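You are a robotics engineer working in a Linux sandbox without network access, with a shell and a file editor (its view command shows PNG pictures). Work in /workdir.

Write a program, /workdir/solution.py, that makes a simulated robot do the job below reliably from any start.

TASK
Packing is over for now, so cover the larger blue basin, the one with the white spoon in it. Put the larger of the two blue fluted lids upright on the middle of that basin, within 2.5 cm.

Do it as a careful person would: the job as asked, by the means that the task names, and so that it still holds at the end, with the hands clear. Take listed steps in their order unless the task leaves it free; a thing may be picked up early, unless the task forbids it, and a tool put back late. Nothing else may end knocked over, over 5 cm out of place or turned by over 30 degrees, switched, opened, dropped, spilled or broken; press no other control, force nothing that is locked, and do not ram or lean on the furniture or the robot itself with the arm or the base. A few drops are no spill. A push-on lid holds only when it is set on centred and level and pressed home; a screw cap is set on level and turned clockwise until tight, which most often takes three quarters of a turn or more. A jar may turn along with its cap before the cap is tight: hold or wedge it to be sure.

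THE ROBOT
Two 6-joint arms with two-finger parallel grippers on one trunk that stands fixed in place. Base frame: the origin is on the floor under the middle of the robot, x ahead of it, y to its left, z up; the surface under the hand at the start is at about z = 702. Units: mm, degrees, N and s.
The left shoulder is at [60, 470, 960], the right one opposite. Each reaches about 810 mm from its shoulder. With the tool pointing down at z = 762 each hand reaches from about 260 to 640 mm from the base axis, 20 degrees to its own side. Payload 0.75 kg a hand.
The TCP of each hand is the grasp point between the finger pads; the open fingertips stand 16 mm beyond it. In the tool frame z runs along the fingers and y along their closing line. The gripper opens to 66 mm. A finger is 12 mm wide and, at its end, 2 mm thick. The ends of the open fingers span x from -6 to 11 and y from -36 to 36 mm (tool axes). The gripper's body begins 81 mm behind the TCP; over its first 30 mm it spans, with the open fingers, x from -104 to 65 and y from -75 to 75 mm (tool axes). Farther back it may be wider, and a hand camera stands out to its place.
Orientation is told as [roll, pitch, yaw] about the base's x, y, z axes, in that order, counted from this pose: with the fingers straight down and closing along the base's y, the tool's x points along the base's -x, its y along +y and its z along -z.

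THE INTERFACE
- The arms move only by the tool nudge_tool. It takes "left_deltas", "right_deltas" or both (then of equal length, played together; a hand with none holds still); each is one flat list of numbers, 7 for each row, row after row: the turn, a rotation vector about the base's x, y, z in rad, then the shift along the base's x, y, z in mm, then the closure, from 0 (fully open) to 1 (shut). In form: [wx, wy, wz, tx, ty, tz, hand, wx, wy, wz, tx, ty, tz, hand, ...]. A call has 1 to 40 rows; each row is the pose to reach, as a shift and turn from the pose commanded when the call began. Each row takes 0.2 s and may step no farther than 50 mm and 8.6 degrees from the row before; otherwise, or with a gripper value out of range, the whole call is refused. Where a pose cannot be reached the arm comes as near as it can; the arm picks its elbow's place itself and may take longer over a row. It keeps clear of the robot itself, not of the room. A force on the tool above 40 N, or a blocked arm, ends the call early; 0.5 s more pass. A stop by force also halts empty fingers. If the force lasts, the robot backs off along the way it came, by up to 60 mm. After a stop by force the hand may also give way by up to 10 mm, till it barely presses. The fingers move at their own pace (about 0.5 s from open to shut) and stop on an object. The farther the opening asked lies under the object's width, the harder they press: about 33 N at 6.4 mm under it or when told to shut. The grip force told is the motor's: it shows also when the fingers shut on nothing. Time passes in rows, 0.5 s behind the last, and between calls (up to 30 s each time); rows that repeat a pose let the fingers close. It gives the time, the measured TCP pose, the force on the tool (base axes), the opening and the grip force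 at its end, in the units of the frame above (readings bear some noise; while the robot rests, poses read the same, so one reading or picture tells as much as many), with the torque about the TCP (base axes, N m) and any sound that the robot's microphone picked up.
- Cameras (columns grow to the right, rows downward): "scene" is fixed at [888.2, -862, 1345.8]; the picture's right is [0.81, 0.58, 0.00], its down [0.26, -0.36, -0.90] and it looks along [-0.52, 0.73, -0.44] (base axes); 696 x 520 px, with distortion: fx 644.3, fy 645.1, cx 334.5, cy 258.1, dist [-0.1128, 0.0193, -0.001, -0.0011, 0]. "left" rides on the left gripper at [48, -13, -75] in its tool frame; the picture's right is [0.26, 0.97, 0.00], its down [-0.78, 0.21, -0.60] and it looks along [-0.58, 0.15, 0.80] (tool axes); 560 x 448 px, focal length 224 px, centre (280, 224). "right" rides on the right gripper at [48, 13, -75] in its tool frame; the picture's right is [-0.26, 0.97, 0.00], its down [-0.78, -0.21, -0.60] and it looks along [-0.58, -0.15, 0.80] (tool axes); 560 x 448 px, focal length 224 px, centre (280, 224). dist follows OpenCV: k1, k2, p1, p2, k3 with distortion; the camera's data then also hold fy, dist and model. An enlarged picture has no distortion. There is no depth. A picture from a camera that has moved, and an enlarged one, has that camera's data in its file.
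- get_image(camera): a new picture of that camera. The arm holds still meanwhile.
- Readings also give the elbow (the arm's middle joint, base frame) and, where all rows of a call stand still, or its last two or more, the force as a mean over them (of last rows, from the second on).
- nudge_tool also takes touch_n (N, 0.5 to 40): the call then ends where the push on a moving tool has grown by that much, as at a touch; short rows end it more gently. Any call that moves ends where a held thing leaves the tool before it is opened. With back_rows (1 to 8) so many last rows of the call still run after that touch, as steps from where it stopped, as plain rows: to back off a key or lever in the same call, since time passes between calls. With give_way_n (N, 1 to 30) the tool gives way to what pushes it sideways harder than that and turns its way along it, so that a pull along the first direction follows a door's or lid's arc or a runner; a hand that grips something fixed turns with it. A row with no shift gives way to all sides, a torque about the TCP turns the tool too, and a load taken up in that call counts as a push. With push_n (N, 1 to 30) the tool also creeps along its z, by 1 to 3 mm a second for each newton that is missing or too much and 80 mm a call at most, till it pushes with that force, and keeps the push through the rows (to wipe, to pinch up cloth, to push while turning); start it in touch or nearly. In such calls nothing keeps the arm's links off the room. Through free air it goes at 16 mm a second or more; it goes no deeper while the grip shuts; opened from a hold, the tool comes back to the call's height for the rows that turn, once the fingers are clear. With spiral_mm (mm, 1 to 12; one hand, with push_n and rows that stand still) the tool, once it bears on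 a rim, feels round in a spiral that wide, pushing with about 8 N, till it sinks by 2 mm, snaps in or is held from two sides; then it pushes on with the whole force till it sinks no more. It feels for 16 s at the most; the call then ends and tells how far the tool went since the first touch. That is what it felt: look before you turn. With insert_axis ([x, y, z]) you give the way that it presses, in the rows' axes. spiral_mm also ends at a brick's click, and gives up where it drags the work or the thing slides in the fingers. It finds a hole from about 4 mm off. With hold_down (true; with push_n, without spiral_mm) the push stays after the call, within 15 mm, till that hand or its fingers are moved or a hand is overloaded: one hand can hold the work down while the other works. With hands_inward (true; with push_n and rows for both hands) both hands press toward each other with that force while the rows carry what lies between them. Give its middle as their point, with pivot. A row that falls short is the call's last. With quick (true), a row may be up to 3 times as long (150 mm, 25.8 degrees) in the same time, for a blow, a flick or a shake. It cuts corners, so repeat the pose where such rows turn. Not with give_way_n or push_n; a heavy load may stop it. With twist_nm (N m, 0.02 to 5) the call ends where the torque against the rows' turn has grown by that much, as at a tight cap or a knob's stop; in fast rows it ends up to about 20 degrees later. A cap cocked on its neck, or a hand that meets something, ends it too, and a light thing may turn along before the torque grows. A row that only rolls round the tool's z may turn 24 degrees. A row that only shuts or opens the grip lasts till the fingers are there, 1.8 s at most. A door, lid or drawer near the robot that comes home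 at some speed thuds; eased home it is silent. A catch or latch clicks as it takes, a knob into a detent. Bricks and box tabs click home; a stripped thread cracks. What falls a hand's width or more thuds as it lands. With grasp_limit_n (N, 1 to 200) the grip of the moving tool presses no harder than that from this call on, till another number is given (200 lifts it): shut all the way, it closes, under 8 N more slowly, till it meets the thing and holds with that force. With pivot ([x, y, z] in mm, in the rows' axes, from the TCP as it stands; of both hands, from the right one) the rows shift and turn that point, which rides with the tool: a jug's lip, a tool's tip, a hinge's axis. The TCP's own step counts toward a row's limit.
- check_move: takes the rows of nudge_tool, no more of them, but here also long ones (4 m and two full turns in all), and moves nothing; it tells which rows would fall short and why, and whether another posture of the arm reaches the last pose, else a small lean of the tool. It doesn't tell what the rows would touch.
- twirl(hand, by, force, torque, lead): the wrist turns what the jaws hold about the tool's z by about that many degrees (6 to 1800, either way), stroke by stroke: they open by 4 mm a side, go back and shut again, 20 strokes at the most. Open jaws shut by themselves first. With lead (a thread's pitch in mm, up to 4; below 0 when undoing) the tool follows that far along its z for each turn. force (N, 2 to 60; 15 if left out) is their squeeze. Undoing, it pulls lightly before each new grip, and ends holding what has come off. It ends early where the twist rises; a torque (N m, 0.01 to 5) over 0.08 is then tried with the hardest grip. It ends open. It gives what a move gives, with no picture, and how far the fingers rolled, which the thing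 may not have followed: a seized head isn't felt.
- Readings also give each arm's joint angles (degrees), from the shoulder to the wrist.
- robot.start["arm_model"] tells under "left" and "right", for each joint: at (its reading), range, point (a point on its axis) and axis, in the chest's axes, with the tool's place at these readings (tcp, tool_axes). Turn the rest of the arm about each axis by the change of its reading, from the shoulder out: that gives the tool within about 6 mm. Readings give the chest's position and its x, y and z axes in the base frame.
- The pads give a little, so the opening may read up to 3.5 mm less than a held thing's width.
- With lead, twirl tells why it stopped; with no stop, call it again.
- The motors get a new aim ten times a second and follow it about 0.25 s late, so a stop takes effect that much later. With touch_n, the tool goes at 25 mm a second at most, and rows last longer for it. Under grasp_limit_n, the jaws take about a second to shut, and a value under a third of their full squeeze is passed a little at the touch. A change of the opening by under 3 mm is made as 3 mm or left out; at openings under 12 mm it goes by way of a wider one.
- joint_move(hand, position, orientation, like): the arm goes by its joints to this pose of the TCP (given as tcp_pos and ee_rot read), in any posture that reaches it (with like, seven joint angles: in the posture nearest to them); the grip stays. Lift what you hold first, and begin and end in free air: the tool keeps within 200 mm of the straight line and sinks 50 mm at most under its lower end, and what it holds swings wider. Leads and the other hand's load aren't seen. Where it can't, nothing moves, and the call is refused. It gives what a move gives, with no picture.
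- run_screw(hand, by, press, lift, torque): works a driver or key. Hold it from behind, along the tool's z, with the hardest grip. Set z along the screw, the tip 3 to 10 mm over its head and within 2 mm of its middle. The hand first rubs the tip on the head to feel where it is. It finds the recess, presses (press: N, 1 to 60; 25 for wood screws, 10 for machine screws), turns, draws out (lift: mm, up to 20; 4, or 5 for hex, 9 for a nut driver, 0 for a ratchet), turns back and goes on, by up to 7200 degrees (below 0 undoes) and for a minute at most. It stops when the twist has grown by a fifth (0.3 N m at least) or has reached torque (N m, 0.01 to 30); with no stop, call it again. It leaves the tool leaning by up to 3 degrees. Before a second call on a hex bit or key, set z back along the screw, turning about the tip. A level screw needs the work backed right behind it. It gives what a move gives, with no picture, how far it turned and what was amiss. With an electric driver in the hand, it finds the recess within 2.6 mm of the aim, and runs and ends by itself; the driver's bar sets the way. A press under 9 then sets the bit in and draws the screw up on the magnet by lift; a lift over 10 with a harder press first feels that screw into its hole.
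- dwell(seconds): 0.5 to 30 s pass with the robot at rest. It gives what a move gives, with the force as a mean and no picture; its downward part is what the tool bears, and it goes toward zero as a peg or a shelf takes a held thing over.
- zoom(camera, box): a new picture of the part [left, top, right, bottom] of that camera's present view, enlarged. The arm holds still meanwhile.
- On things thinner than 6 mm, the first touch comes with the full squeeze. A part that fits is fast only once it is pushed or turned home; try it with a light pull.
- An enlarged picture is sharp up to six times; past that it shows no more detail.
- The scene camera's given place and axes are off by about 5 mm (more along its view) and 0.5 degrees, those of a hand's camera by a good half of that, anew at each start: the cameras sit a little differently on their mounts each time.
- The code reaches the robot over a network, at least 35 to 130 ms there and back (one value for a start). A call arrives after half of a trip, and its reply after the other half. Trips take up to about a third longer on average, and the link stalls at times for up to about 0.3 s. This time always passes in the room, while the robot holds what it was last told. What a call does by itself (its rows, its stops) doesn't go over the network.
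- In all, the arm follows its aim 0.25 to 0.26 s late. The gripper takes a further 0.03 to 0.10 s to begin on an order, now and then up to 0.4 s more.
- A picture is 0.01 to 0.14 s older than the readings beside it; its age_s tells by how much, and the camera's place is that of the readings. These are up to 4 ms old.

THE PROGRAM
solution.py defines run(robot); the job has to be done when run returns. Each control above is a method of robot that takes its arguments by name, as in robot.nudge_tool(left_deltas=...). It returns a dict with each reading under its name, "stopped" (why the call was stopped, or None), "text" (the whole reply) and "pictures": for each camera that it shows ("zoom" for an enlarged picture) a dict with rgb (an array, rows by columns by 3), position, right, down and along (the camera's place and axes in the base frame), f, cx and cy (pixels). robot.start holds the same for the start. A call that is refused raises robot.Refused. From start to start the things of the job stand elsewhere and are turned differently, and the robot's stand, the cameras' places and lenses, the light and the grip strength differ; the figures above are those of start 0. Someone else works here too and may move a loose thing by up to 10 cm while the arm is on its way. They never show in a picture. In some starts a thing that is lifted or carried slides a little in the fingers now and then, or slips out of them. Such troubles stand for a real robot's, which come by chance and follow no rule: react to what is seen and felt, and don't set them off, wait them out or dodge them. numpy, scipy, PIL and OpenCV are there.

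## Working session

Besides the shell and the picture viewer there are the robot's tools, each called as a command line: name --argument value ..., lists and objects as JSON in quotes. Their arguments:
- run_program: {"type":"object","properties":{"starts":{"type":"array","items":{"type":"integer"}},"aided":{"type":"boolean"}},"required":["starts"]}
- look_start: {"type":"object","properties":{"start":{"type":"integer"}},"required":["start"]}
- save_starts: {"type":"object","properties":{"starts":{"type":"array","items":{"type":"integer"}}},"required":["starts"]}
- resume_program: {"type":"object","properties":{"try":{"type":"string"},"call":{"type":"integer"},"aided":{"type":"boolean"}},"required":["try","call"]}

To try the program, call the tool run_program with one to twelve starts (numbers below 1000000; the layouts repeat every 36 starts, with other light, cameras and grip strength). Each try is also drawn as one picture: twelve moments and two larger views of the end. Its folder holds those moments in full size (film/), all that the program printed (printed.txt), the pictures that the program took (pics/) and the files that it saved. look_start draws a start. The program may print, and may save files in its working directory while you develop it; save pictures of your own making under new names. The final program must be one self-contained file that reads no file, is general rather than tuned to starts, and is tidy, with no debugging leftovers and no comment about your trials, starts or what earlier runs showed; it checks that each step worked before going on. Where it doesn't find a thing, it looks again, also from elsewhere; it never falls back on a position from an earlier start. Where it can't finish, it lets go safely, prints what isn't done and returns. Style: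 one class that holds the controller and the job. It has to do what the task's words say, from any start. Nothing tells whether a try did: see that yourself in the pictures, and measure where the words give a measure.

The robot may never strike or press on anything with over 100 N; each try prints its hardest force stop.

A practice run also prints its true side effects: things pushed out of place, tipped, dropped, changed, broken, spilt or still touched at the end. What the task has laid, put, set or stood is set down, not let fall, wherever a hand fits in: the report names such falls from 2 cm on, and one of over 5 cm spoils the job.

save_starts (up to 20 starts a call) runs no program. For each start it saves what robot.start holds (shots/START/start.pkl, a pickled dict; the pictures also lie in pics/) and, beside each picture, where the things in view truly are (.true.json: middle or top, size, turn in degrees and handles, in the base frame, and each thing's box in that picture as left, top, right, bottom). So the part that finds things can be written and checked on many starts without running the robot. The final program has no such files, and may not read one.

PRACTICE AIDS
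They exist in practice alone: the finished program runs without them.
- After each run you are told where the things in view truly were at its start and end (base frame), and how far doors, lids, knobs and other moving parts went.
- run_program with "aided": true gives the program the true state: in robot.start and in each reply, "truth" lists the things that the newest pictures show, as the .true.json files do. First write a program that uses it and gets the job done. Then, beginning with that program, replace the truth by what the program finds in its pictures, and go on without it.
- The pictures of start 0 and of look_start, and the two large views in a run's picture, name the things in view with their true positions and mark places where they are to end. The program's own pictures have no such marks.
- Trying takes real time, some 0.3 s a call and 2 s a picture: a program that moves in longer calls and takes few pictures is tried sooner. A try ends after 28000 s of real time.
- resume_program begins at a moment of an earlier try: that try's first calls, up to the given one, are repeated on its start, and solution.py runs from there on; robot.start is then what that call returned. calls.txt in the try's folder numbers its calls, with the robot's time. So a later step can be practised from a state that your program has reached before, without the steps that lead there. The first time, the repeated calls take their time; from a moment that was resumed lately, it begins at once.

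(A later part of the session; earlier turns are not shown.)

```bash
cd /workdir && sed -n 420,800p solution.py
```

```text
            jacobian = np.hstack([slope, np.cross(points - pose[:3, 3], slope)])
            trust = weight / (1 + (error / tolerance) ** 2) ** 2
            normal = jacobian.T @ (jacobian * trust[:, None]) + prior
            pull = jacobian.T @ (trust * error) + prior @ difference(pose, guess)
            pose = stepped(pose, np.linalg.solve(normal, pull))
    agree = (np.abs(error) < np.where(outer, 1.0, 1.4)) & (weight > 0.02)
    return SimpleNamespace(pose=pose, share=agree[outer].sum() / max(outer.sum(), 10), count=agree[outer].sum(),
                           inner=agree[~outer].sum() / max((~outer).sum(), 10),
                           lines=(sample(view.soft_lines, pixels) * doubled(normals)).sum(1).mean(),
                           spread=np.sqrt(np.linalg.eigvalsh(np.linalg.inv(normal)[:3, :3])[-1]))


def agreement(fit):
    """Tells the more exact of two like fits."""
    return (fit.count + 1) * (0.5 + fit.inner)


def likeness(fit):
    """Tells a true fit from a chance one."""
    return fit.share + 2 * fit.lines


def line_scores(view, shape, poses):
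    """How well the shape's outline and creases run along the picture's lines, for each pose."""
    chosen = np.r_[np.flatnonzero(shape.outer)[::4], np.flatnonzero(~shape.outer)[::1 if shape is FLUTES else 2]]
    scores = []
    for part in np.array_split(poses.astype(np.float32), len(poses) // 3000 + 1):
        pixels, ahead = (project(view, place_all(part, shape.points[chosen] + step * shape.directions[chosen]))
                         for step in (0, 1))
        scores.append(-(sample(view.soft_lines, pixels) * doubled(unit(ahead - pixels))).sum(2).mean(1))
    return np.concatenate(scores)


def best_fit(view, shape, poses, tries, doubt, lid=None):
    """Fit the shape from the best of many poses. This also tells blue from blue, where the lid is on the basin."""
    scores, fits = line_scores(view, shape, poses), []
    corners = place_all(poses, shape.body[2:20:5])
    for _ in range(tries):
        best = scores.argmax()
        fits.append(fit_edges(view, shape, poses[best], 4 if shape is FLUTES else 6, doubt, lid))
        scores[np.linalg.norm(corners - corners[best], axis=2).max(1) < 12] = -1
    return max(fits, key=agreement)


def shifts_of(pose, reach, step):
    steps = np.arange(-reach, reach + 0.1, step)
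    return np.array([shifted(pose, shift) for shift in product(steps, steps, steps[np.abs(steps) < 0.6 * reach])])


def follow(view, shape, guess):
    """Fit a thing that should be within some millimetres of the guess."""
    if shape is FLUTES:
        return best_fit(view, shape, shifts_of(guess, 6, 1.5), 3, FLAT_DOUBT)
    fit = max(fit_edges(view, shape, guess, 10, (4, 4, 2, 2)),
              best_fit(view, shape, shifts_of(guess, 6, 1.5), 2, (4, 4, 2, 2)), key=agreement)
    if likeness(fit) < VERY_LIKE:
        wider = best_fit(view, shape, shifts_of(guess, 20, 2), 10, (6, 6, 3, 3))
        if likeness(wider) > VERY_LIKE:
            return wider
    return fit


def after_sliding(view, tool, lid):
    """The new pose of a held lid that has clearly slid or turned in the fingers, or else its old one."""
    turned = lid @ pose_grid(0, 0, 0, np.radians(np.arange(-20, 21, 2)))
    slides = product(range(-4, 5, 2), (-2, 0, 2), range(-6, 13, 2))
    poses = np.vstack([[lid]] + [shifted(turned, tool[:3, :3] @ slide) for slide in slides])
    scores = line_scores(view, LID, poses)
    return poses[scores.argmax()] if scores.max() > max(1.4 * scores[0], 0.11) else lid


def resight(view, shape, guess):
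    """Fit a thing that is where the guess says, in a view whose own lean is off by some degrees."""
    eye, steps = view.pose[:3, 3], np.linspace(-9, 9, 31)
    leans = turn(np.radians(list(product(steps, steps, range(-6, 7, 3)))) @ view.pose[:3, :3].T)
    swings = frames(eye - leans @ eye, leans)
    poses = np.vstack([swings @ shifted(guess, farther * unit(guess[:3, 3] - eye)) for farther in (-20, 0, 20)])
    return best_fit(view, shape, poses, 4, (20, 20, 4, 4))


def knob_spots(view, distance):
    """The picture's likeliest places for a lid's knob at about this distance: grooves run out from a ring."""
    scale = view.lens[0, 0] / distance
    offsets = np.dstack(np.meshgrid(*2 * [np.arange(-int(55 * scale), int(55 * scale) + 1)]))
    radius, outward = np.linalg.norm(offsets, axis=2) / scale, unit(offsets)

    def roundness(region):
        kernel = (doubled(outward) * region[..., None] / region.sum()).astype(np.float32)
        return sum(cv2.filter2D(view.lines[..., k] * view.blue, -1, kernel[..., k]) for k in (0, 1))

    rays = [-roundness((radius > 22) & (radius < 55) & (outward @ (np.cos(angle), np.sin(angle)) > 0.8))
            for angle in np.radians(np.arange(0, 360, 60))]
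    score = np.exp(np.log(np.clip(rays, 0.02, 0.5)).mean(0)) * (roundness((radius > 9) & (radius < 18)) + 0.3)
    score *= ramp(cv2.blur(np.maximum(view.plastic, 1 - view.clear), 2 * (int(80 * scale),)), 0.6, 0.85)
    rows, columns = np.nonzero((score == cv2.dilate(score, np.ones((9, 9)))) & (score > max(0.04, 0.5 * score.max())))
    order = np.argsort(-score[rows, columns])[:3]
    return np.c_[columns[order], rows[order]]


def fits_by_knob(view):
    """Fits of a lid at any slant, from the places where its knob may be."""
    eye = view.pose[:3, 3]
    tilts = [(x, y, 0) for x in range(-48, 49, 8) for y in range(-48, 49, 8) if np.hypot(x, y) < 50]
    axes = (turn(np.radians(tilts))[:, None] @ turn(np.radians(np.arange(0, 180, 5))[:, None] * UP)).reshape(-1, 3, 3)
    for spot in knob_spots(view, 1.05 * (eye[2] - TABLE_Z - 95)):
        ray = view.pose[:3, :3] @ np.linalg.solve(view.lens, np.r_[spot, 1])
        knobs = eye + ray * ((TABLE_Z + np.arange(45, 150, 12) - eye[2]) / ray[2])[:, None]
        poses = np.vstack([frames(knob - (KNOB_TOP - 3) * axes[:, :, 2], axes) for knob in knobs])
        poses = poses[place_all(poses, LID_EDGE[::3])[..., 2].min(1) > TABLE_Z - 20]
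        poses = poses[sample(view.blue, project(view, place_all(poses, LID.face[:16])), 1).mean(1) > 0.6]
        if len(poses):
            yield best_fit(view, LID, poses, 12, (30, 30, 10, 10))


def fits_near(view, shape, guess, lid):
    """Fits of a thing that may have left the guess, from the quickest search to the widest."""
    x, y = guess[:2, 3]
    yield fit_edges(view, shape, guess, lid=lid)
    yield resight(view, shape, guess)
    for _, pose in search_table(view, shape, (x - 130, x + 130, y - 130, y + 130), None if lid is None else (LID, lid)):
        yield from (fit_edges(view, shape, pose, reach, lid=lid) for reach in (8, 20))
    if shape is LID:
        yield from fits_by_knob(view)


def plausible(view, shape, fit):
    """Rules out look-alikes.

    A smaller thing of the same make fits as well, but as if it lay under the table. The open basin's recess has
    the lid's outline, but neither grooves nor knob.
    """
    if fit.count < (55 if shape is BASIN else 40) or fit.spread > 4:
        return False
    if shape is BASIN:
        return on_table(fit.pose)
    height = place(fit.pose, LID_EDGE)[:, 2].min() - TABLE_Z
    return -25 < height < RIM_Z + 35 and line_scores(view, FLUTES, fit.pose[None])[0] > 0.22


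def locate(view, shape, guess, lid=None):
    """The best fit of the basin, or of the lid at any slant, or None."""
    best, to_beat = None, LIKE_ENOUGH
    for fit in fits_near(view, shape, guess, lid):
        if likeness(fit) > to_beat and plausible(view, shape, fit):
            best, to_beat = fit, likeness(fit)
            fit.pose = aligned(fit.pose, yaw_of(guess))
            if fit.share > 0.9 and fit.lines > 0.45:
                break
    return best


def seated(view, basin, lid):
    """A lid's pose, made exact if it lies flat on the basin's rim."""
    seen, steps = np.linalg.inv(basin) @ lid, np.arange(-24, 25, 3)
    poses = basin @ pose_grid(seen[0, 3] + steps, seen[1, 3] + steps, SEAT_Z, yaw_of(seen) + np.radians(steps[4:-4]))
    flat = best_fit(view, FLUTES, poses, 6, FLAT_DOUBT).pose
    as_flat, as_found = line_scores(view, FLUTES, np.array([flat, lid]))
    return flat if as_flat > as_found - 0.08 else lid


# ------------------------------------------------------------------------------------------ arms

HANDS = ("left", "right")
JOINTS = [0, 1, 3, 4, 5, 6]  # the readings also list a joint that never moves
EASY_BEND, FAIR_BEND, LEAST_BEND = 48, 43, 40  # of the elbow; in a straighter arm friction reads as a large force
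FINGERS_DOWN = np.diag([-1.0, 1.0, -1.0])


def arm_chain(start, hand):
    model = start["arm_model"][hand]
    chest = frame(start["chest position"], np.array(start["chest axes"]).T)
    tool = frame(model["tcp"], Rotation.from_matrix(np.array(model["tool_axes"]).T).as_matrix())
    at, limits, points, axes = (np.array(model[key], float)[JOINTS] for key in ("at", "range", "point", "axis"))
    return SimpleNamespace(at=np.radians(at), limits=np.radians(limits + (5, -5)), points=place(chest, points),
                           axes=unit(axes @ chest[:3, :3].T), tool=frame(chest[:3, 3]) @ tool)


def forward(chain, angles):
    """The tool's pose at these joint angles, and how it changes with each of them."""
    link, axes, points = np.eye(4), [], []
    for axis, point, rotation in zip(chain.axes, chain.points, turn(chain.axes * (angles - chain.at)[:, None])):
        axes.append(link[:3, :3] @ axis)
        points.append(place(link, point))
        link = link @ about(point, rotation)
    tool = link @ chain.tool
    return tool, np.hstack([np.cross(axes, tool[:3, 3] - points), axes]).T


def inverse(chain, goal, angles):
    """Joint angles that put the tool at the goal, from the given ones on; None if there are none."""
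    for _ in range(25):
        tool, jacobian = forward(chain, angles)
        step = np.linalg.lstsq(jacobian, difference(tool, goal), rcond=None)[0]
        angles = angles + step / max(1.0, np.abs(step).max() / 0.35)
        if np.abs(step).max() < 1e-5:
            return angles
    return None


def reach_of(chain, tool):
    return np.linalg.norm(tool[:2, 3] - chain.points[1, :2])


def slack(chain, tool):
    """How far friction lets each joint trail its aim; at the shoulder it grows with the arm's reach."""
    return np.radians([0.13, 0.45 + 0.0014 * reach_of(chain, tool), 0.28, 0.08, 0.12, 0.12])


def aim_for(chain, angles):
    """The pose to command for these joint angles: the farther the soft arm reaches, the more it sags."""
    tool = forward(chain, angles)[0]
    return raised(tool, 6e-5 * reach_of(chain, tool) ** 2)


def within_reach(chain, goal, bend):
    shoulder = chain.points[1]
    wrist = goal[:3, 3] - np.linalg.norm(chain.tool[:3, 3] - chain.points[4]) * goal[:3, 2]
    if np.linalg.norm(wrist - shoulder) > np.linalg.norm(np.diff(chain.points[[1, 2, 4]], axis=0), axis=1).sum():
        return False
    angles = inverse(chain, goal, chain.at)
    if angles is None or angles[2] < np.radians(bend):
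        return False
    return bool(np.all((angles > chain.limits[:, 0]) & (angles < chain.limits[:, 1])))


def pointing(position, yaw, lean=0.0):
    """A tool pose with the fingers down, then leant about their closing line to point toward yaw."""
    return frame(position, turn(UP * yaw) @ turn((0, -lean, 0)) @ FINGERS_DOWN)


def backed(tool, distance):
    return tool @ frame((0, 0, -distance))


def other_hand(hand):
    return HANDS[1 - HANDS.index(hand)]


def side_of(hand):
    return 1 if hand == "left" else -1


def gripper_points():
    """Points on the outside of the open fingers and of the gripper's body, in the tool's frame."""
    z = np.arange(-80, 17, 8)
    x, y = (np.interp(z, (-70, -30, 16), sizes) for sizes in ((25, 18, 10), (72, 55, 36)))
    fingers = [np.c_[sx * x, sy * y, z] for sx in (1, -1) for sy in (1, -1)]
    return np.vstack(fingers + [(x, y, -81) for x in (65, -104) for y in (75, 0, -75)])


GRIPPER = gripper_points()


# ------------------------------------------------------------------------------------------- job

WORK_AREA = (200, 600, -850, 850)
SHELF_X, SHELF_Z = 177.0, 838.0  # the robot's own shelf overhangs the table up to here
TRAVEL_Z = 940.0  # an empty hand moves about no lower than this
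GRIP_Z = 52.0  # of the TCP over the lid's foot, with the fingertips just over the dome
PAD_X = 3.0  # the middle of the fingertips in the tool's frame
LOOK_FROM = 230.0
CARRY_GAP = 32.0  # under the carried lid: clear of the rim and the spoon, yet no long way to fall
TOUCH_N, PRESS_N = 11.0, 18.0  # more than the joints' friction shows in a free descent, and in any free move
MOST_LEAN = 42
# The hand's leans and the elbow's bend that a plan may use, the most comfortable first.
EFFORTS = [(range(0, 22, 7), EASY_BEND), (range(-35, 29, 7), EASY_BEND), (range(-35, 36, 7), EASY_BEND),
           (range(-35, MOST_LEAN + 1, 7), LEAST_BEND)]
TRIES, SEARCHES = 12, 3


def grip_pose(yaw, lean):
    """The tool in the lid's frame while it holds the knob; the angles are in degrees."""
    return pointing((0, 0, GRIP_Z - 16), np.radians(yaw), np.radians(lean)) @ frame((-PAD_X, 0, -16))


def bearing(origin, target):
    return np.arctan2(target[1] - origin[1], target[0] - origin[0])


class CoverJob:
    """Drives the arms and cameras, and covers the basin with them."""

    def __init__(self, robot):
        self.robot = robot
        self.reading = robot.start
        self.chains = {hand: arm_chain(robot.start, hand) for hand in HANDS}
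        self.closure = dict.fromkeys(HANDS, 0.0)
        self.trail = {hand: np.zeros(6) for hand in HANDS}  # how far each joint is behind its aim
        self.skew = {hand: np.eye(3) for hand in HANDS}  # turns the hand's read axes to its true ones
        self.lid = self.basin = None  # where they were last seen at rest
        self.held = None  # the lid in the frame of the tool that holds it
        self.grips_tried = []
        self.vain_searches = 0

    # ---- moving

    def read_tool(self, hand):
        axes = Rotation.from_euler("xyz", self.reading[f"{hand}_ee_rot"], degrees=True).as_matrix()
        return frame(self.reading[f"{hand}_tcp_pos"], axes @ FINGERS_DOWN)

    def tool(self, hand):
        read = self.read_tool(hand)
        return frame(read[:3, 3], self.skew[hand] @ read[:3, :3])

    def as_read(self, hand, goal):
        return frame(goal[:3, 3], self.skew[hand].T @ goal[:3, :3])

    def shoulder(self, hand):
        return self.chains[hand].points[1]

    def reaches(self, hand, goal, bend=EASY_BEND):
        return within_reach(self.chains[hand], self.as_read(hand, goal), bend)

    def opening(self, hand):
        return self.reading[f"{hand}_opening"]

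    def upward_force(self, hand):
        return self.reading[f"{hand}_wrist_force"][2]

    def send(self, hand, steps):
        rows = [float(value) for step in steps for value in (*step[3:], *step[:3], self.closure[hand])]
        self.reading = self.robot.nudge_tool(**{f"{hand}_deltas": rows})
        if self.reading["stopped"]:
            self.trail[hand] = np.zeros(6)
            raise RuntimeError(f"the {hand} arm was stopped: {self.reading['stopped']}")

    def glide(self, hand, goal, pace):
        """One straight move at about pace mm a row, with each joint led by its slack."""
        chain, start, trail = self.chains[hand], self.read_tool(hand), self.trail[hand]
        read = np.radians(self.reading[f"{hand}_joint angles"])[JOINTS]
        angles = inverse(chain, start, read)
        angles = read if angles is None else angles
        way = difference(start, self.as_read(hand, goal))
        count = int(np.ceil(1.5 * max(np.linalg.norm(way[:3]) / pace, np.linalg.norm(way[3:]) / 0.09, 1)))
        aims, lead, play = [aim_for(chain, angles + trail)], trail, slack(chain, goal)
        shares = np.minimum(np.arange(1, count + 3) / count, 1)
        for share in shares * shares * (3 - 2 * shares):
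            following = inverse(chain, stepped(start, share * way), angles)
            if following is None:
                raise RuntimeError(f"the {hand} arm cannot reach that far")
            lead = np.where(np.abs(following - angles) > 3e-4, np.sign(following - angles) * play, lead)
            angles, trail = following, trail + np.clip(lead - trail, -play, play)
            aims.append(aim_for(chain, angles + trail))
        self.trail[hand] = trail
        for first in range(0, len(aims) - 1, 40):
            self.send(hand, [difference(aims[first], aim) for aim in aims[first + 1:first + 41]])

    def miss(self, hand, goal):
        """How far the tool is from the goal, in mm; a turn counts by what it does to the lid's end."""
        error = difference(self.tool(hand), goal)
        return max(np.linalg.norm(error[:3]), LID_HALF[0] * np.linalg.norm(error[3:]))

    def move(self, hand, goal, tolerance, pace=15.0):
        """Bring the tool to the goal, correcting until it is within tolerance, and never pushing on where it sticks."""
        for correction in range(6):
            miss = self.miss(hand, goal)
            if miss < tolerance:
                return
            self.glide(hand, goal, pace)
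            if self.upward_force(hand) > PRESS_N:
                self.glide(hand, raised(self.tool(hand), 10), 4)
                raise RuntimeError(f"the {hand} hand came to bear on something")
            if correction and self.miss(hand, goal) > max(tolerance + 8, 0.7 * miss):
                raise RuntimeError(f"the {hand} hand does not get to its goal")

    def travel(self, hand, goal, tolerance=15.0):
        """Move an empty hand through the free air over the table."""
        tool = self.tool(hand)
        if tool[2, 3] < TRAVEL_Z - 30 and distance_between(tool, goal) > 30:
            rise = TRAVEL_Z - tool[2, 3]
            clear = backed(tool, min(rise / max(-tool[2, 2], 0.5), LOOK_FROM))
            self.glide(hand, clear if self.reaches(hand, clear, LEAST_BEND) else raised(tool, rise), 25)
        self.move(hand, goal, tolerance, pace=25)

    def park(self, hand):
        self.travel(hand, pointing((340, 440 * side_of(hand), 1030), -0.5 * side_of(hand)), 40)

    def feel_down(self, hand, goal, depth):
        """Descend to the goal and creep on, by depth at most; tells whether the tool came to bear on something.

        The press is then eased off, or the fingers would drag the lid along as they open or shut.
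```

```bash
cd /workdir && sed -n 800,1168p solution.py
```

```text
        The press is then eased off, or the fingers would drag the lid along as they open or shut.
        """
        self.glide(hand, goal, 4)
        aim = self.tool(hand)[2, 3]
        while True:
            touched = self.upward_force(hand) > TOUCH_N or self.tool(hand)[2, 3] > aim + 7
            if touched or self.tool(hand)[2, 3] < goal[2, 3] - depth:
                break
            self.send(hand, np.outer((0.5, 1, 1), (0, 0, -2, 0, 0, 0)))
            aim -= 2
        self.glide(hand, raised(self.tool(hand), 1.5), 4)
        return touched

    def set_fingers(self, hand, closure):
        self.closure[hand] = closure
        self.send(hand, np.zeros((4, 6)))

    def holds_knob(self, hand):
        return abs(self.opening(hand) - KNOB_WIDTH - 1) < 5

    # ---- seeing

    def look(self, camera):
        picture = self.robot.get_image(camera=camera)["pictures"][camera]
        if camera not in HANDS:
            return make_view(picture)
        view = make_view(picture, finger_outlines(camera, self.opening(camera)))
        view.pose = about(self.tool(camera)[:3, 3], self.skew[camera]) @ view.pose
        return view

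    def level_by(self, hand, fit):
        """The true pose of a thing that stands level. If it is well seen, the hand's lean is learnt from it."""
        if fit.share < 0.8:
            return flattened(fit.pose)
        fix = turn(np.cross(fit.pose[:3, 2], UP))
        self.skew[hand] = fix @ self.skew[hand]
        return about(self.tool(hand)[:3, 3], fix) @ fit.pose

    def go_above(self, pose, height=310.0):
        """Bring the better placed hand's camera over a thing, with the thing across its picture."""
        target = np.r_[pose[:2, 3], TABLE_Z]
        hands = sorted(HANDS, key=lambda hand: np.linalg.norm(self.shoulder(hand) - target))
        for lean, hand in product(np.radians([0, 10, 20, 30, 40]), hands):
            side = -side_of(hand)
            across = yaw_of(aligned(level_pose(0, 0, 0, yaw_of(pose) + side * np.radians(70)), side * 0.9))
            for yaw in (across, bearing(self.shoulder(hand), target)):
                post = backed(pointing(target, yaw, lean), height)
                if self.reaches(hand, post):
                    self.park(other_hand(hand))
                    self.travel(hand, post)
                    return hand
        return None

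    def see_basin(self, hand, guess):
        basin = locate(self.look(hand), BASIN, guess)
        return None if basin is None else self.level_by(hand, basin)

    def see_lid(self, hand, guess):
        """The lid's pose, or None. Where it lies on the basin, the basin is measured along with it."""
        view = self.look(hand)
        lid = locate(view, LID, guess)
        if lid is None:
            return None
        if leaning(lid.pose):
            return lid.pose
        if on_table(lid.pose):
            return self.level_by(hand, lid)
        basin = locate(view, BASIN, self.basin, lid.pose)
        if basin is None:
            return None
        self.basin = self.level_by(hand, basin)
        return self.basin @ np.linalg.inv(basin.pose) @ seated(view, basin.pose, lid.pose)

    def guesses(self, shape, last):
        """Places to look at: where the thing was, what the cameras show now, then what they show from elsewhere."""
        if last is not None:
            yield last
        for round_, y in enumerate((None, 300, 0, -300)):
            if y is not None:
                self.go_above(level_pose(370, y, TABLE_Z, np.pi / 2), 400)
            other = (BASIN, self.basin) if shape is LID else None
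            found = [entry for camera in ("scene",) + HANDS
                     for entry in search_table(self.look(camera), shape, WORK_AREA, other)]
            yield from [pose for score, pose in sorted(found, key=lambda entry: -entry[0]) if score > 0.3][:3]
            if shape is LID and round_ == 0:
                yield from (self.basin @ frame(shift) for shift in ((0, 0, SEAT_Z), (0, 170, 0), (0, -170, 0)))

    def find(self, shape, last, see):
        for guess in self.guesses(shape, last):
            hand = self.go_above(guess)
            pose = None if hand is None else see(hand, guess)
            if pose is not None:
                return pose
        self.vain_searches += 1
        raise RuntimeError(f"the large {shape.name} was not found")

    def close_in(self, hand, shape, pose, goal, stages):
        """Near a goal given in a thing's frame by stages of (distance, tolerance), measuring the thing at each."""
        for distance, tolerance in stages:
            self.move(hand, backed(pose @ goal, distance), tolerance)
            fit = follow(self.look(hand), shape, pose)
            if likeness(fit) < (FLUTES_LIKE_ENOUGH if shape is FLUTES else LIKE_ENOUGH):
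                raise RuntimeError(f"the {shape.name} is no longer where it was")
            pose = self.level_by(hand, fit) if on_table(pose) else fit.pose
        return pose

    def covered(self):
        seat = np.linalg.inv(self.basin) @ aligned(self.lid, yaw_of(self.basin))
        return (np.hypot(*seat[:2, 3]) < 12 and abs(seat[2, 3] - SEAT_Z) < 12 and tilt_of(seat) < 5
                and abs(yaw_of(seat)) < np.radians(8))

    # ---- planning

    def free_spot(self, lid):
        """The nearest pose from which the lid can rise without meeting the shelf or, from the table, the rim.

        It is never nearer to the robot, where the table ends.
        """
        steps = np.arange(-240, 241, 8)
        shifts = np.array([(x, y, 0) for x in steps[steps >= 0] for y in steps])
        edges = place(lid, LID_EDGE) + shifts[:, None]
        free = edges[..., 0].min(1) > SHELF_X + 15
        if on_table(lid):
            free &= beside_basin(self.basin, edges).min(1) > 18
        return shifted(lid, shifts[np.where(free, np.linalg.norm(shifts * (2, 1, 0), axis=1), np.inf).argmin()])

    def route(self, start, end):
        """The lid's poses on its way from the start to just over the end."""
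        clear = raised(self.free_spot(start), 15)
        passing = [place(stepped(clear, share * difference(clear, end)), LID_EDGE) for share in np.linspace(0, 1, 9)]
        crosses = beside_basin(self.basin, np.array(passing)).min() < 10
        height = self.basin[2, 3] + RIM_Z * crosses + CARRY_GAP
        high = raised(clear, max(height - place(clear, LID_EDGE)[:, 2].min(), 0))
        drawn_in = shifted(high, (min(end[0, 3] + 50 - high[0, 3], 0), 0, 0))  # keeps off what stands farther out
        return [clear, high, drawn_in, raised(end, height - end[2, 3])]

    def has_room(self, tool):
        points = place(tool, GRIPPER)
        at_rim = (np.abs(beside_basin(self.basin, points) + 10) < 14) & (points[:, 2] < self.basin[2, 3] + RIM_Z + 3)
        at_shelf = (points[:, 0] < SHELF_X + 5) & (points[:, 2] < SHELF_Z + 5)
        return not np.any(at_rim | at_shelf | (points[:, 2] < TABLE_Z))

    def suits(self, hand, grip, start, route, end, bend):
        """Whether the hand has room and reach for looking, picking, carrying and letting go with this grip."""
        tools = [backed(start @ grip, distance) for distance in (0, 40, LOOK_FROM)]
        tools += [backed(end @ grip, distance) for distance in (0, 40, 100 if on_table(end) else LOOK_FROM)]
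        tools += [pose @ grip for pose in route]
        return all(self.has_room(tool) and self.reaches(hand, tool, bend) for tool in tools)

    def choose_grip(self, start, end, leans, bend):
        """The hand, yaw and lean of a grip with which the lid can go from the start to the end, or None."""
        options = []
        for hand, yaw, lean in product(HANDS, range(0, 360, 60), leans):
            outward = bearing(self.shoulder(hand), (start[:3, 3] + end[:3, 3]) / 2)
            askew = np.degrees(np.arccos(np.cos(yaw_of(end) + np.radians(yaw) - outward)))
            lengthwise = yaw % 180 == 0  # the camera then sees less of the lid
            far = np.linalg.norm(self.shoulder(hand) - start[:3, 3])
            tried = self.grips_tried.count((hand, yaw, lean))  # one that keeps failing gives way to another
            cost = abs(lean) + 20 * lengthwise + askew / 20 + far / 200 + 15 * (tried >= 3)
            if askew < 75 and tried < 6:
                options.append((cost, hand, yaw, lean))
        route = self.route(start, end)
        for _, hand, yaw, lean in sorted(options):
            if self.suits(hand, grip_pose(yaw, lean), start, route, end, bend):
                return hand, yaw, lean
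        return None

    def eased_grip(self, hand, yaw, lean, end):
        """The planned grip, leant a little farther if the lid, as this hand measures it, is at its arm's limit."""
        route = self.route(self.lid, end)
        grips = [grip_pose(yaw, steeper) for steeper in range(lean, min(lean + 12, MOST_LEAN) + 1, 4)]
        return next((grip for grip in grips if self.suits(hand, grip, self.lid, route, end, FAIR_BEND)), grips[0])

    def relay_spots(self):
        """Places beside the basin from which the lid may be easier to reach.

        The table may end just before the basin's foot, so the lid's middle stays well beyond that line, and comes
        near to it only if it already lies so.
        """
        x, y = self.basin[:2, 3]
        side = np.sign(self.lid[1, 3] - y)
        in_line = np.clip(self.lid[0, 3], x - 70, x - 15) if on_table(self.lid) else x - 15
        spots = [self.free_spot(level_pose(out, y + side * beside, TABLE_Z, yaw_of(self.basin)))
                 for out in (in_line, x - 40) for beside in (205, 260, 320, 400)]
        if on_table(self.lid):
            return [spot for spot in spots if distance_between(spot, self.lid) > 20]
        return [spot for spot in spots if side * (spot[1, 3] - y) > 240]

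    def plan(self):
        """The grip and end of the next move: onto the basin, or else to a spot from which the lid can get there."""
        self.basin = aligned(self.basin, yaw_of(self.lid))
        seat, spots = raised(self.basin, RIM_Z), self.relay_spots()
        for effort, end in product(EFFORTS, [seat] + spots):
            choice = self.choose_grip(self.lid, end, *effort)
            if choice is not None and (end is seat or not on_table(self.lid) or self.choose_grip(end, seat, *effort)):
                self.grips_tried.append(choice)
                return choice, end
        raise RuntimeError("neither hand can carry the lid from where it lies")

    # ---- watching the basin while the lid hides it from the hand that carries

    def post_watch(self, hand):
        """Set a hand aside with its camera on the basin."""
        side, target = side_of(hand), self.basin[:3, 3] + 30 * UP
        outermost = max(side * self.lid[1, 3], side * self.basin[1, 3])
        for beyond in (280, 340, 400):
            position = np.array([350, side * (outermost + beyond), 1070])
            post = pointing(position, bearing(position, target), np.arccos(unit(position - target)[2]))
            if self.reaches(hand, post):
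                self.travel(hand, post, 25)
                return
        self.park(hand)

    def sight_basin(self, watcher):
        """The basin's pose as the watching hand sees it, or None where it has no good view."""
        fit = resight(self.look(watcher), BASIN, self.basin)
        return fit.pose if likeness(fit) > VERY_LIKE else None

    def keep_watch(self, hand, sighted):
        """Follow the basin from where the other hand sighted it; gives the pose in which it sees it now."""
        view, to_watcher = self.look(other_hand(hand)), sighted @ np.linalg.inv(self.basin)
        lid = to_watcher @ self.tool(hand) @ self.held
        fit = fit_edges(view, BASIN, sighted, 4, FLAT_DOUBT, lid)
        if likeness(fit) < VERY_LIKE:
            steps = np.arange(-112, 113, 4)
            poses = sighted @ pose_grid(steps, steps, 0, np.radians(np.arange(-24, 25, 4)))
            fit = best_fit(view, BASIN, poses, 6, FLAT_DOUBT, lid)
        if distance_between(fit.pose, sighted) < 8:
            return sighted
        if likeness(fit) < VERY_LIKE:
            raise RuntimeError("the basin was lost from sight")
        self.basin = flattened(np.linalg.inv(to_watcher) @ fit.pose)
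        return fit.pose

    # ---- handling the lid

    def look_along(self, hand, grip, see, pose):
        """Measure a thing from where the way to it begins."""
        self.travel(hand, backed(pose @ grip, LOOK_FROM))
        seen = see(hand, pose)
        if seen is None or distance_between(seen, pose) > 60 or leaning(seen) != leaning(pose):
            raise RuntimeError("things are no longer where they were")
        return seen

    def pick(self, hand, grip):
        first = self.lid
        self.lid = self.close_in(hand, FLUTES if on_rim(first) else LID, first, grip, [(110, 5), (45, 4), (12, 3)])
        if on_rim(first):
            self.basin = shifted(self.basin, self.lid[:3, 3] - first[:3, 3])
        self.move(hand, backed(self.lid @ grip, 12), 2.5)
        self.feel_down(hand, self.lid @ frame((0, 0, 3)) @ grip, 3 if leaning(first) else 7)
        self.held = np.linalg.inv(self.tool(hand)) @ self.lid
        self.set_fingers(hand, 1.0)
        self.check_hold(hand)

    def check_hold(self, hand):
        """Make sure that the lid is in the fingers, and note how it sits there."""
        if not self.holds_knob(hand):
            raise RuntimeError("the fingers don't hold the knob")
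        tool = self.tool(hand)
        self.held = np.linalg.inv(tool) @ after_sliding(self.look(hand), tool, tool @ self.held)

    def carry(self, hand, pose, tolerance=6.0):
        goal = pose @ np.linalg.inv(self.held)
        if self.miss(hand, goal) > tolerance:
            self.move(hand, goal, tolerance)
            self.check_hold(hand)

    def set_down(self, hand, end):
        """On the basin the lid goes no lower than the rim: pressed into the recess, it would shove the spoon."""
        self.carry(hand, raised(end, 14), 3.0)
        goal = raised(end, 1) @ np.linalg.inv(self.held)
        if on_rim(end):
            self.feel_down(hand, goal, 0)
        elif not self.feel_down(hand, goal, 20):
            raise RuntimeError("nothing takes the lid's weight")
        self.release(hand)

    def release(self, hand):
        """Free the knob, and open the fingers wide only once they are clear of the dome."""
        self.lid, self.held = self.tool(hand) @ self.held, None
        self.set_fingers(hand, 0.42)
        self.glide(hand, backed(self.tool(hand), 30), 8)
        self.set_fingers(hand, 0.0)
        self.glide(hand, backed(self.tool(hand), 70), 15)

    def shift_lid(self):
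        """Pick the lid up and set it on the basin or, where no hand reaches both, beside it."""
        (hand, yaw, lean), end = self.plan()
        grip, watcher, sighted, skew = grip_pose(yaw, lean), other_hand(hand), None, None
        if on_table(self.lid) and not on_table(end):
            self.post_watch(watcher)
            goal = raised(grip, RIM_Z)
            self.basin = self.look_along(hand, goal, self.see_basin, self.basin)
            self.basin = self.close_in(hand, BASIN, self.basin, goal, [(100, 5)])
            sighted, skew = self.sight_basin(watcher), self.skew[hand]
        else:
            self.park(watcher)
        self.lid = self.look_along(hand, grip, self.see_lid, self.lid)
        self.pick(hand, self.eased_grip(hand, yaw, lean, end))
        *lifting, above = self.route(self.lid, end if on_table(end) else raised(self.basin, RIM_Z))
        for pose in lifting:
            self.carry(hand, pose)
        if skew is not None:
            self.skew[hand] = skew  # the lean that the hand has over the basin
        self.carry(hand, above)
        if sighted is not None:
            self.stay_over_basin(hand, sighted)
        self.set_down(hand, end if on_table(end) else raised(self.basin, RIM_Z))

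    def stay_over_basin(self, hand, sighted):
        """Bring the lid to just over the rim, following the basin if it moves."""
        for _ in range(4):
            before = self.basin
            for gap in (CARRY_GAP, 14):
                self.carry(hand, raised(before, RIM_Z + gap), 4.0)
                sighted = self.keep_watch(hand, sighted)
                if self.basin is not before:
                    self.carry(hand, raised(before, RIM_Z + CARRY_GAP))
                    break
            else:
                return
        raise RuntimeError("the basin doesn't stay in its place")

    def let_go(self, hand):
        """After trouble, open a hand; a lid that is still in it is first set back where it lay."""
        if self.held is not None and self.closure[hand]:
            self.set_fingers(hand, 1.0)
            if self.holds_knob(hand) and self.tool(hand)[2, 3] > (self.lid @ np.linalg.inv(self.held))[2, 3] + 8:
                try:
                    back = self.free_spot(self.lid)
                    for pose in self.route(self.tool(hand) @ self.held, back)[1:]:
                        self.carry(hand, pose)
                    self.set_down(hand, back)
                    return
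                except (RuntimeError, self.robot.Refused):
                    if self.holds_knob(hand):
                        self.feel_down(hand, self.tool(hand), 150)
            self.release(hand)
        elif self.closure[hand] or self.opening(hand) < 55:
            self.set_fingers(hand, 0.0)

    def run(self):
        trouble = "it could not be set on"
        for attempt in range(TRIES + 1):
            try:
                for hand in HANDS:
                    self.let_go(hand)
                self.basin = self.find(BASIN, self.basin, self.see_basin)
                self.lid = self.find(LID, self.lid, self.see_lid)
                if self.covered():
                    print("Done: the large lid lies on the middle of the large basin.")
                    return
                if attempt < TRIES:
                    self.shift_lid()
            except (RuntimeError, self.robot.Refused) as error:
                trouble = error
                if attempt == TRIES or self.vain_searches == SEARCHES:
                    break
                print(f"Starting afresh, since {error}.")
        for hand in HANDS:
            with suppress(RuntimeError, self.robot.Refused):
                self.let_go(hand)
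                self.park(hand)
        print(f"Not done: the large lid is not on the middle of the large basin ({trouble}).")


def run(robot):
    CoverJob(robot).run()
```

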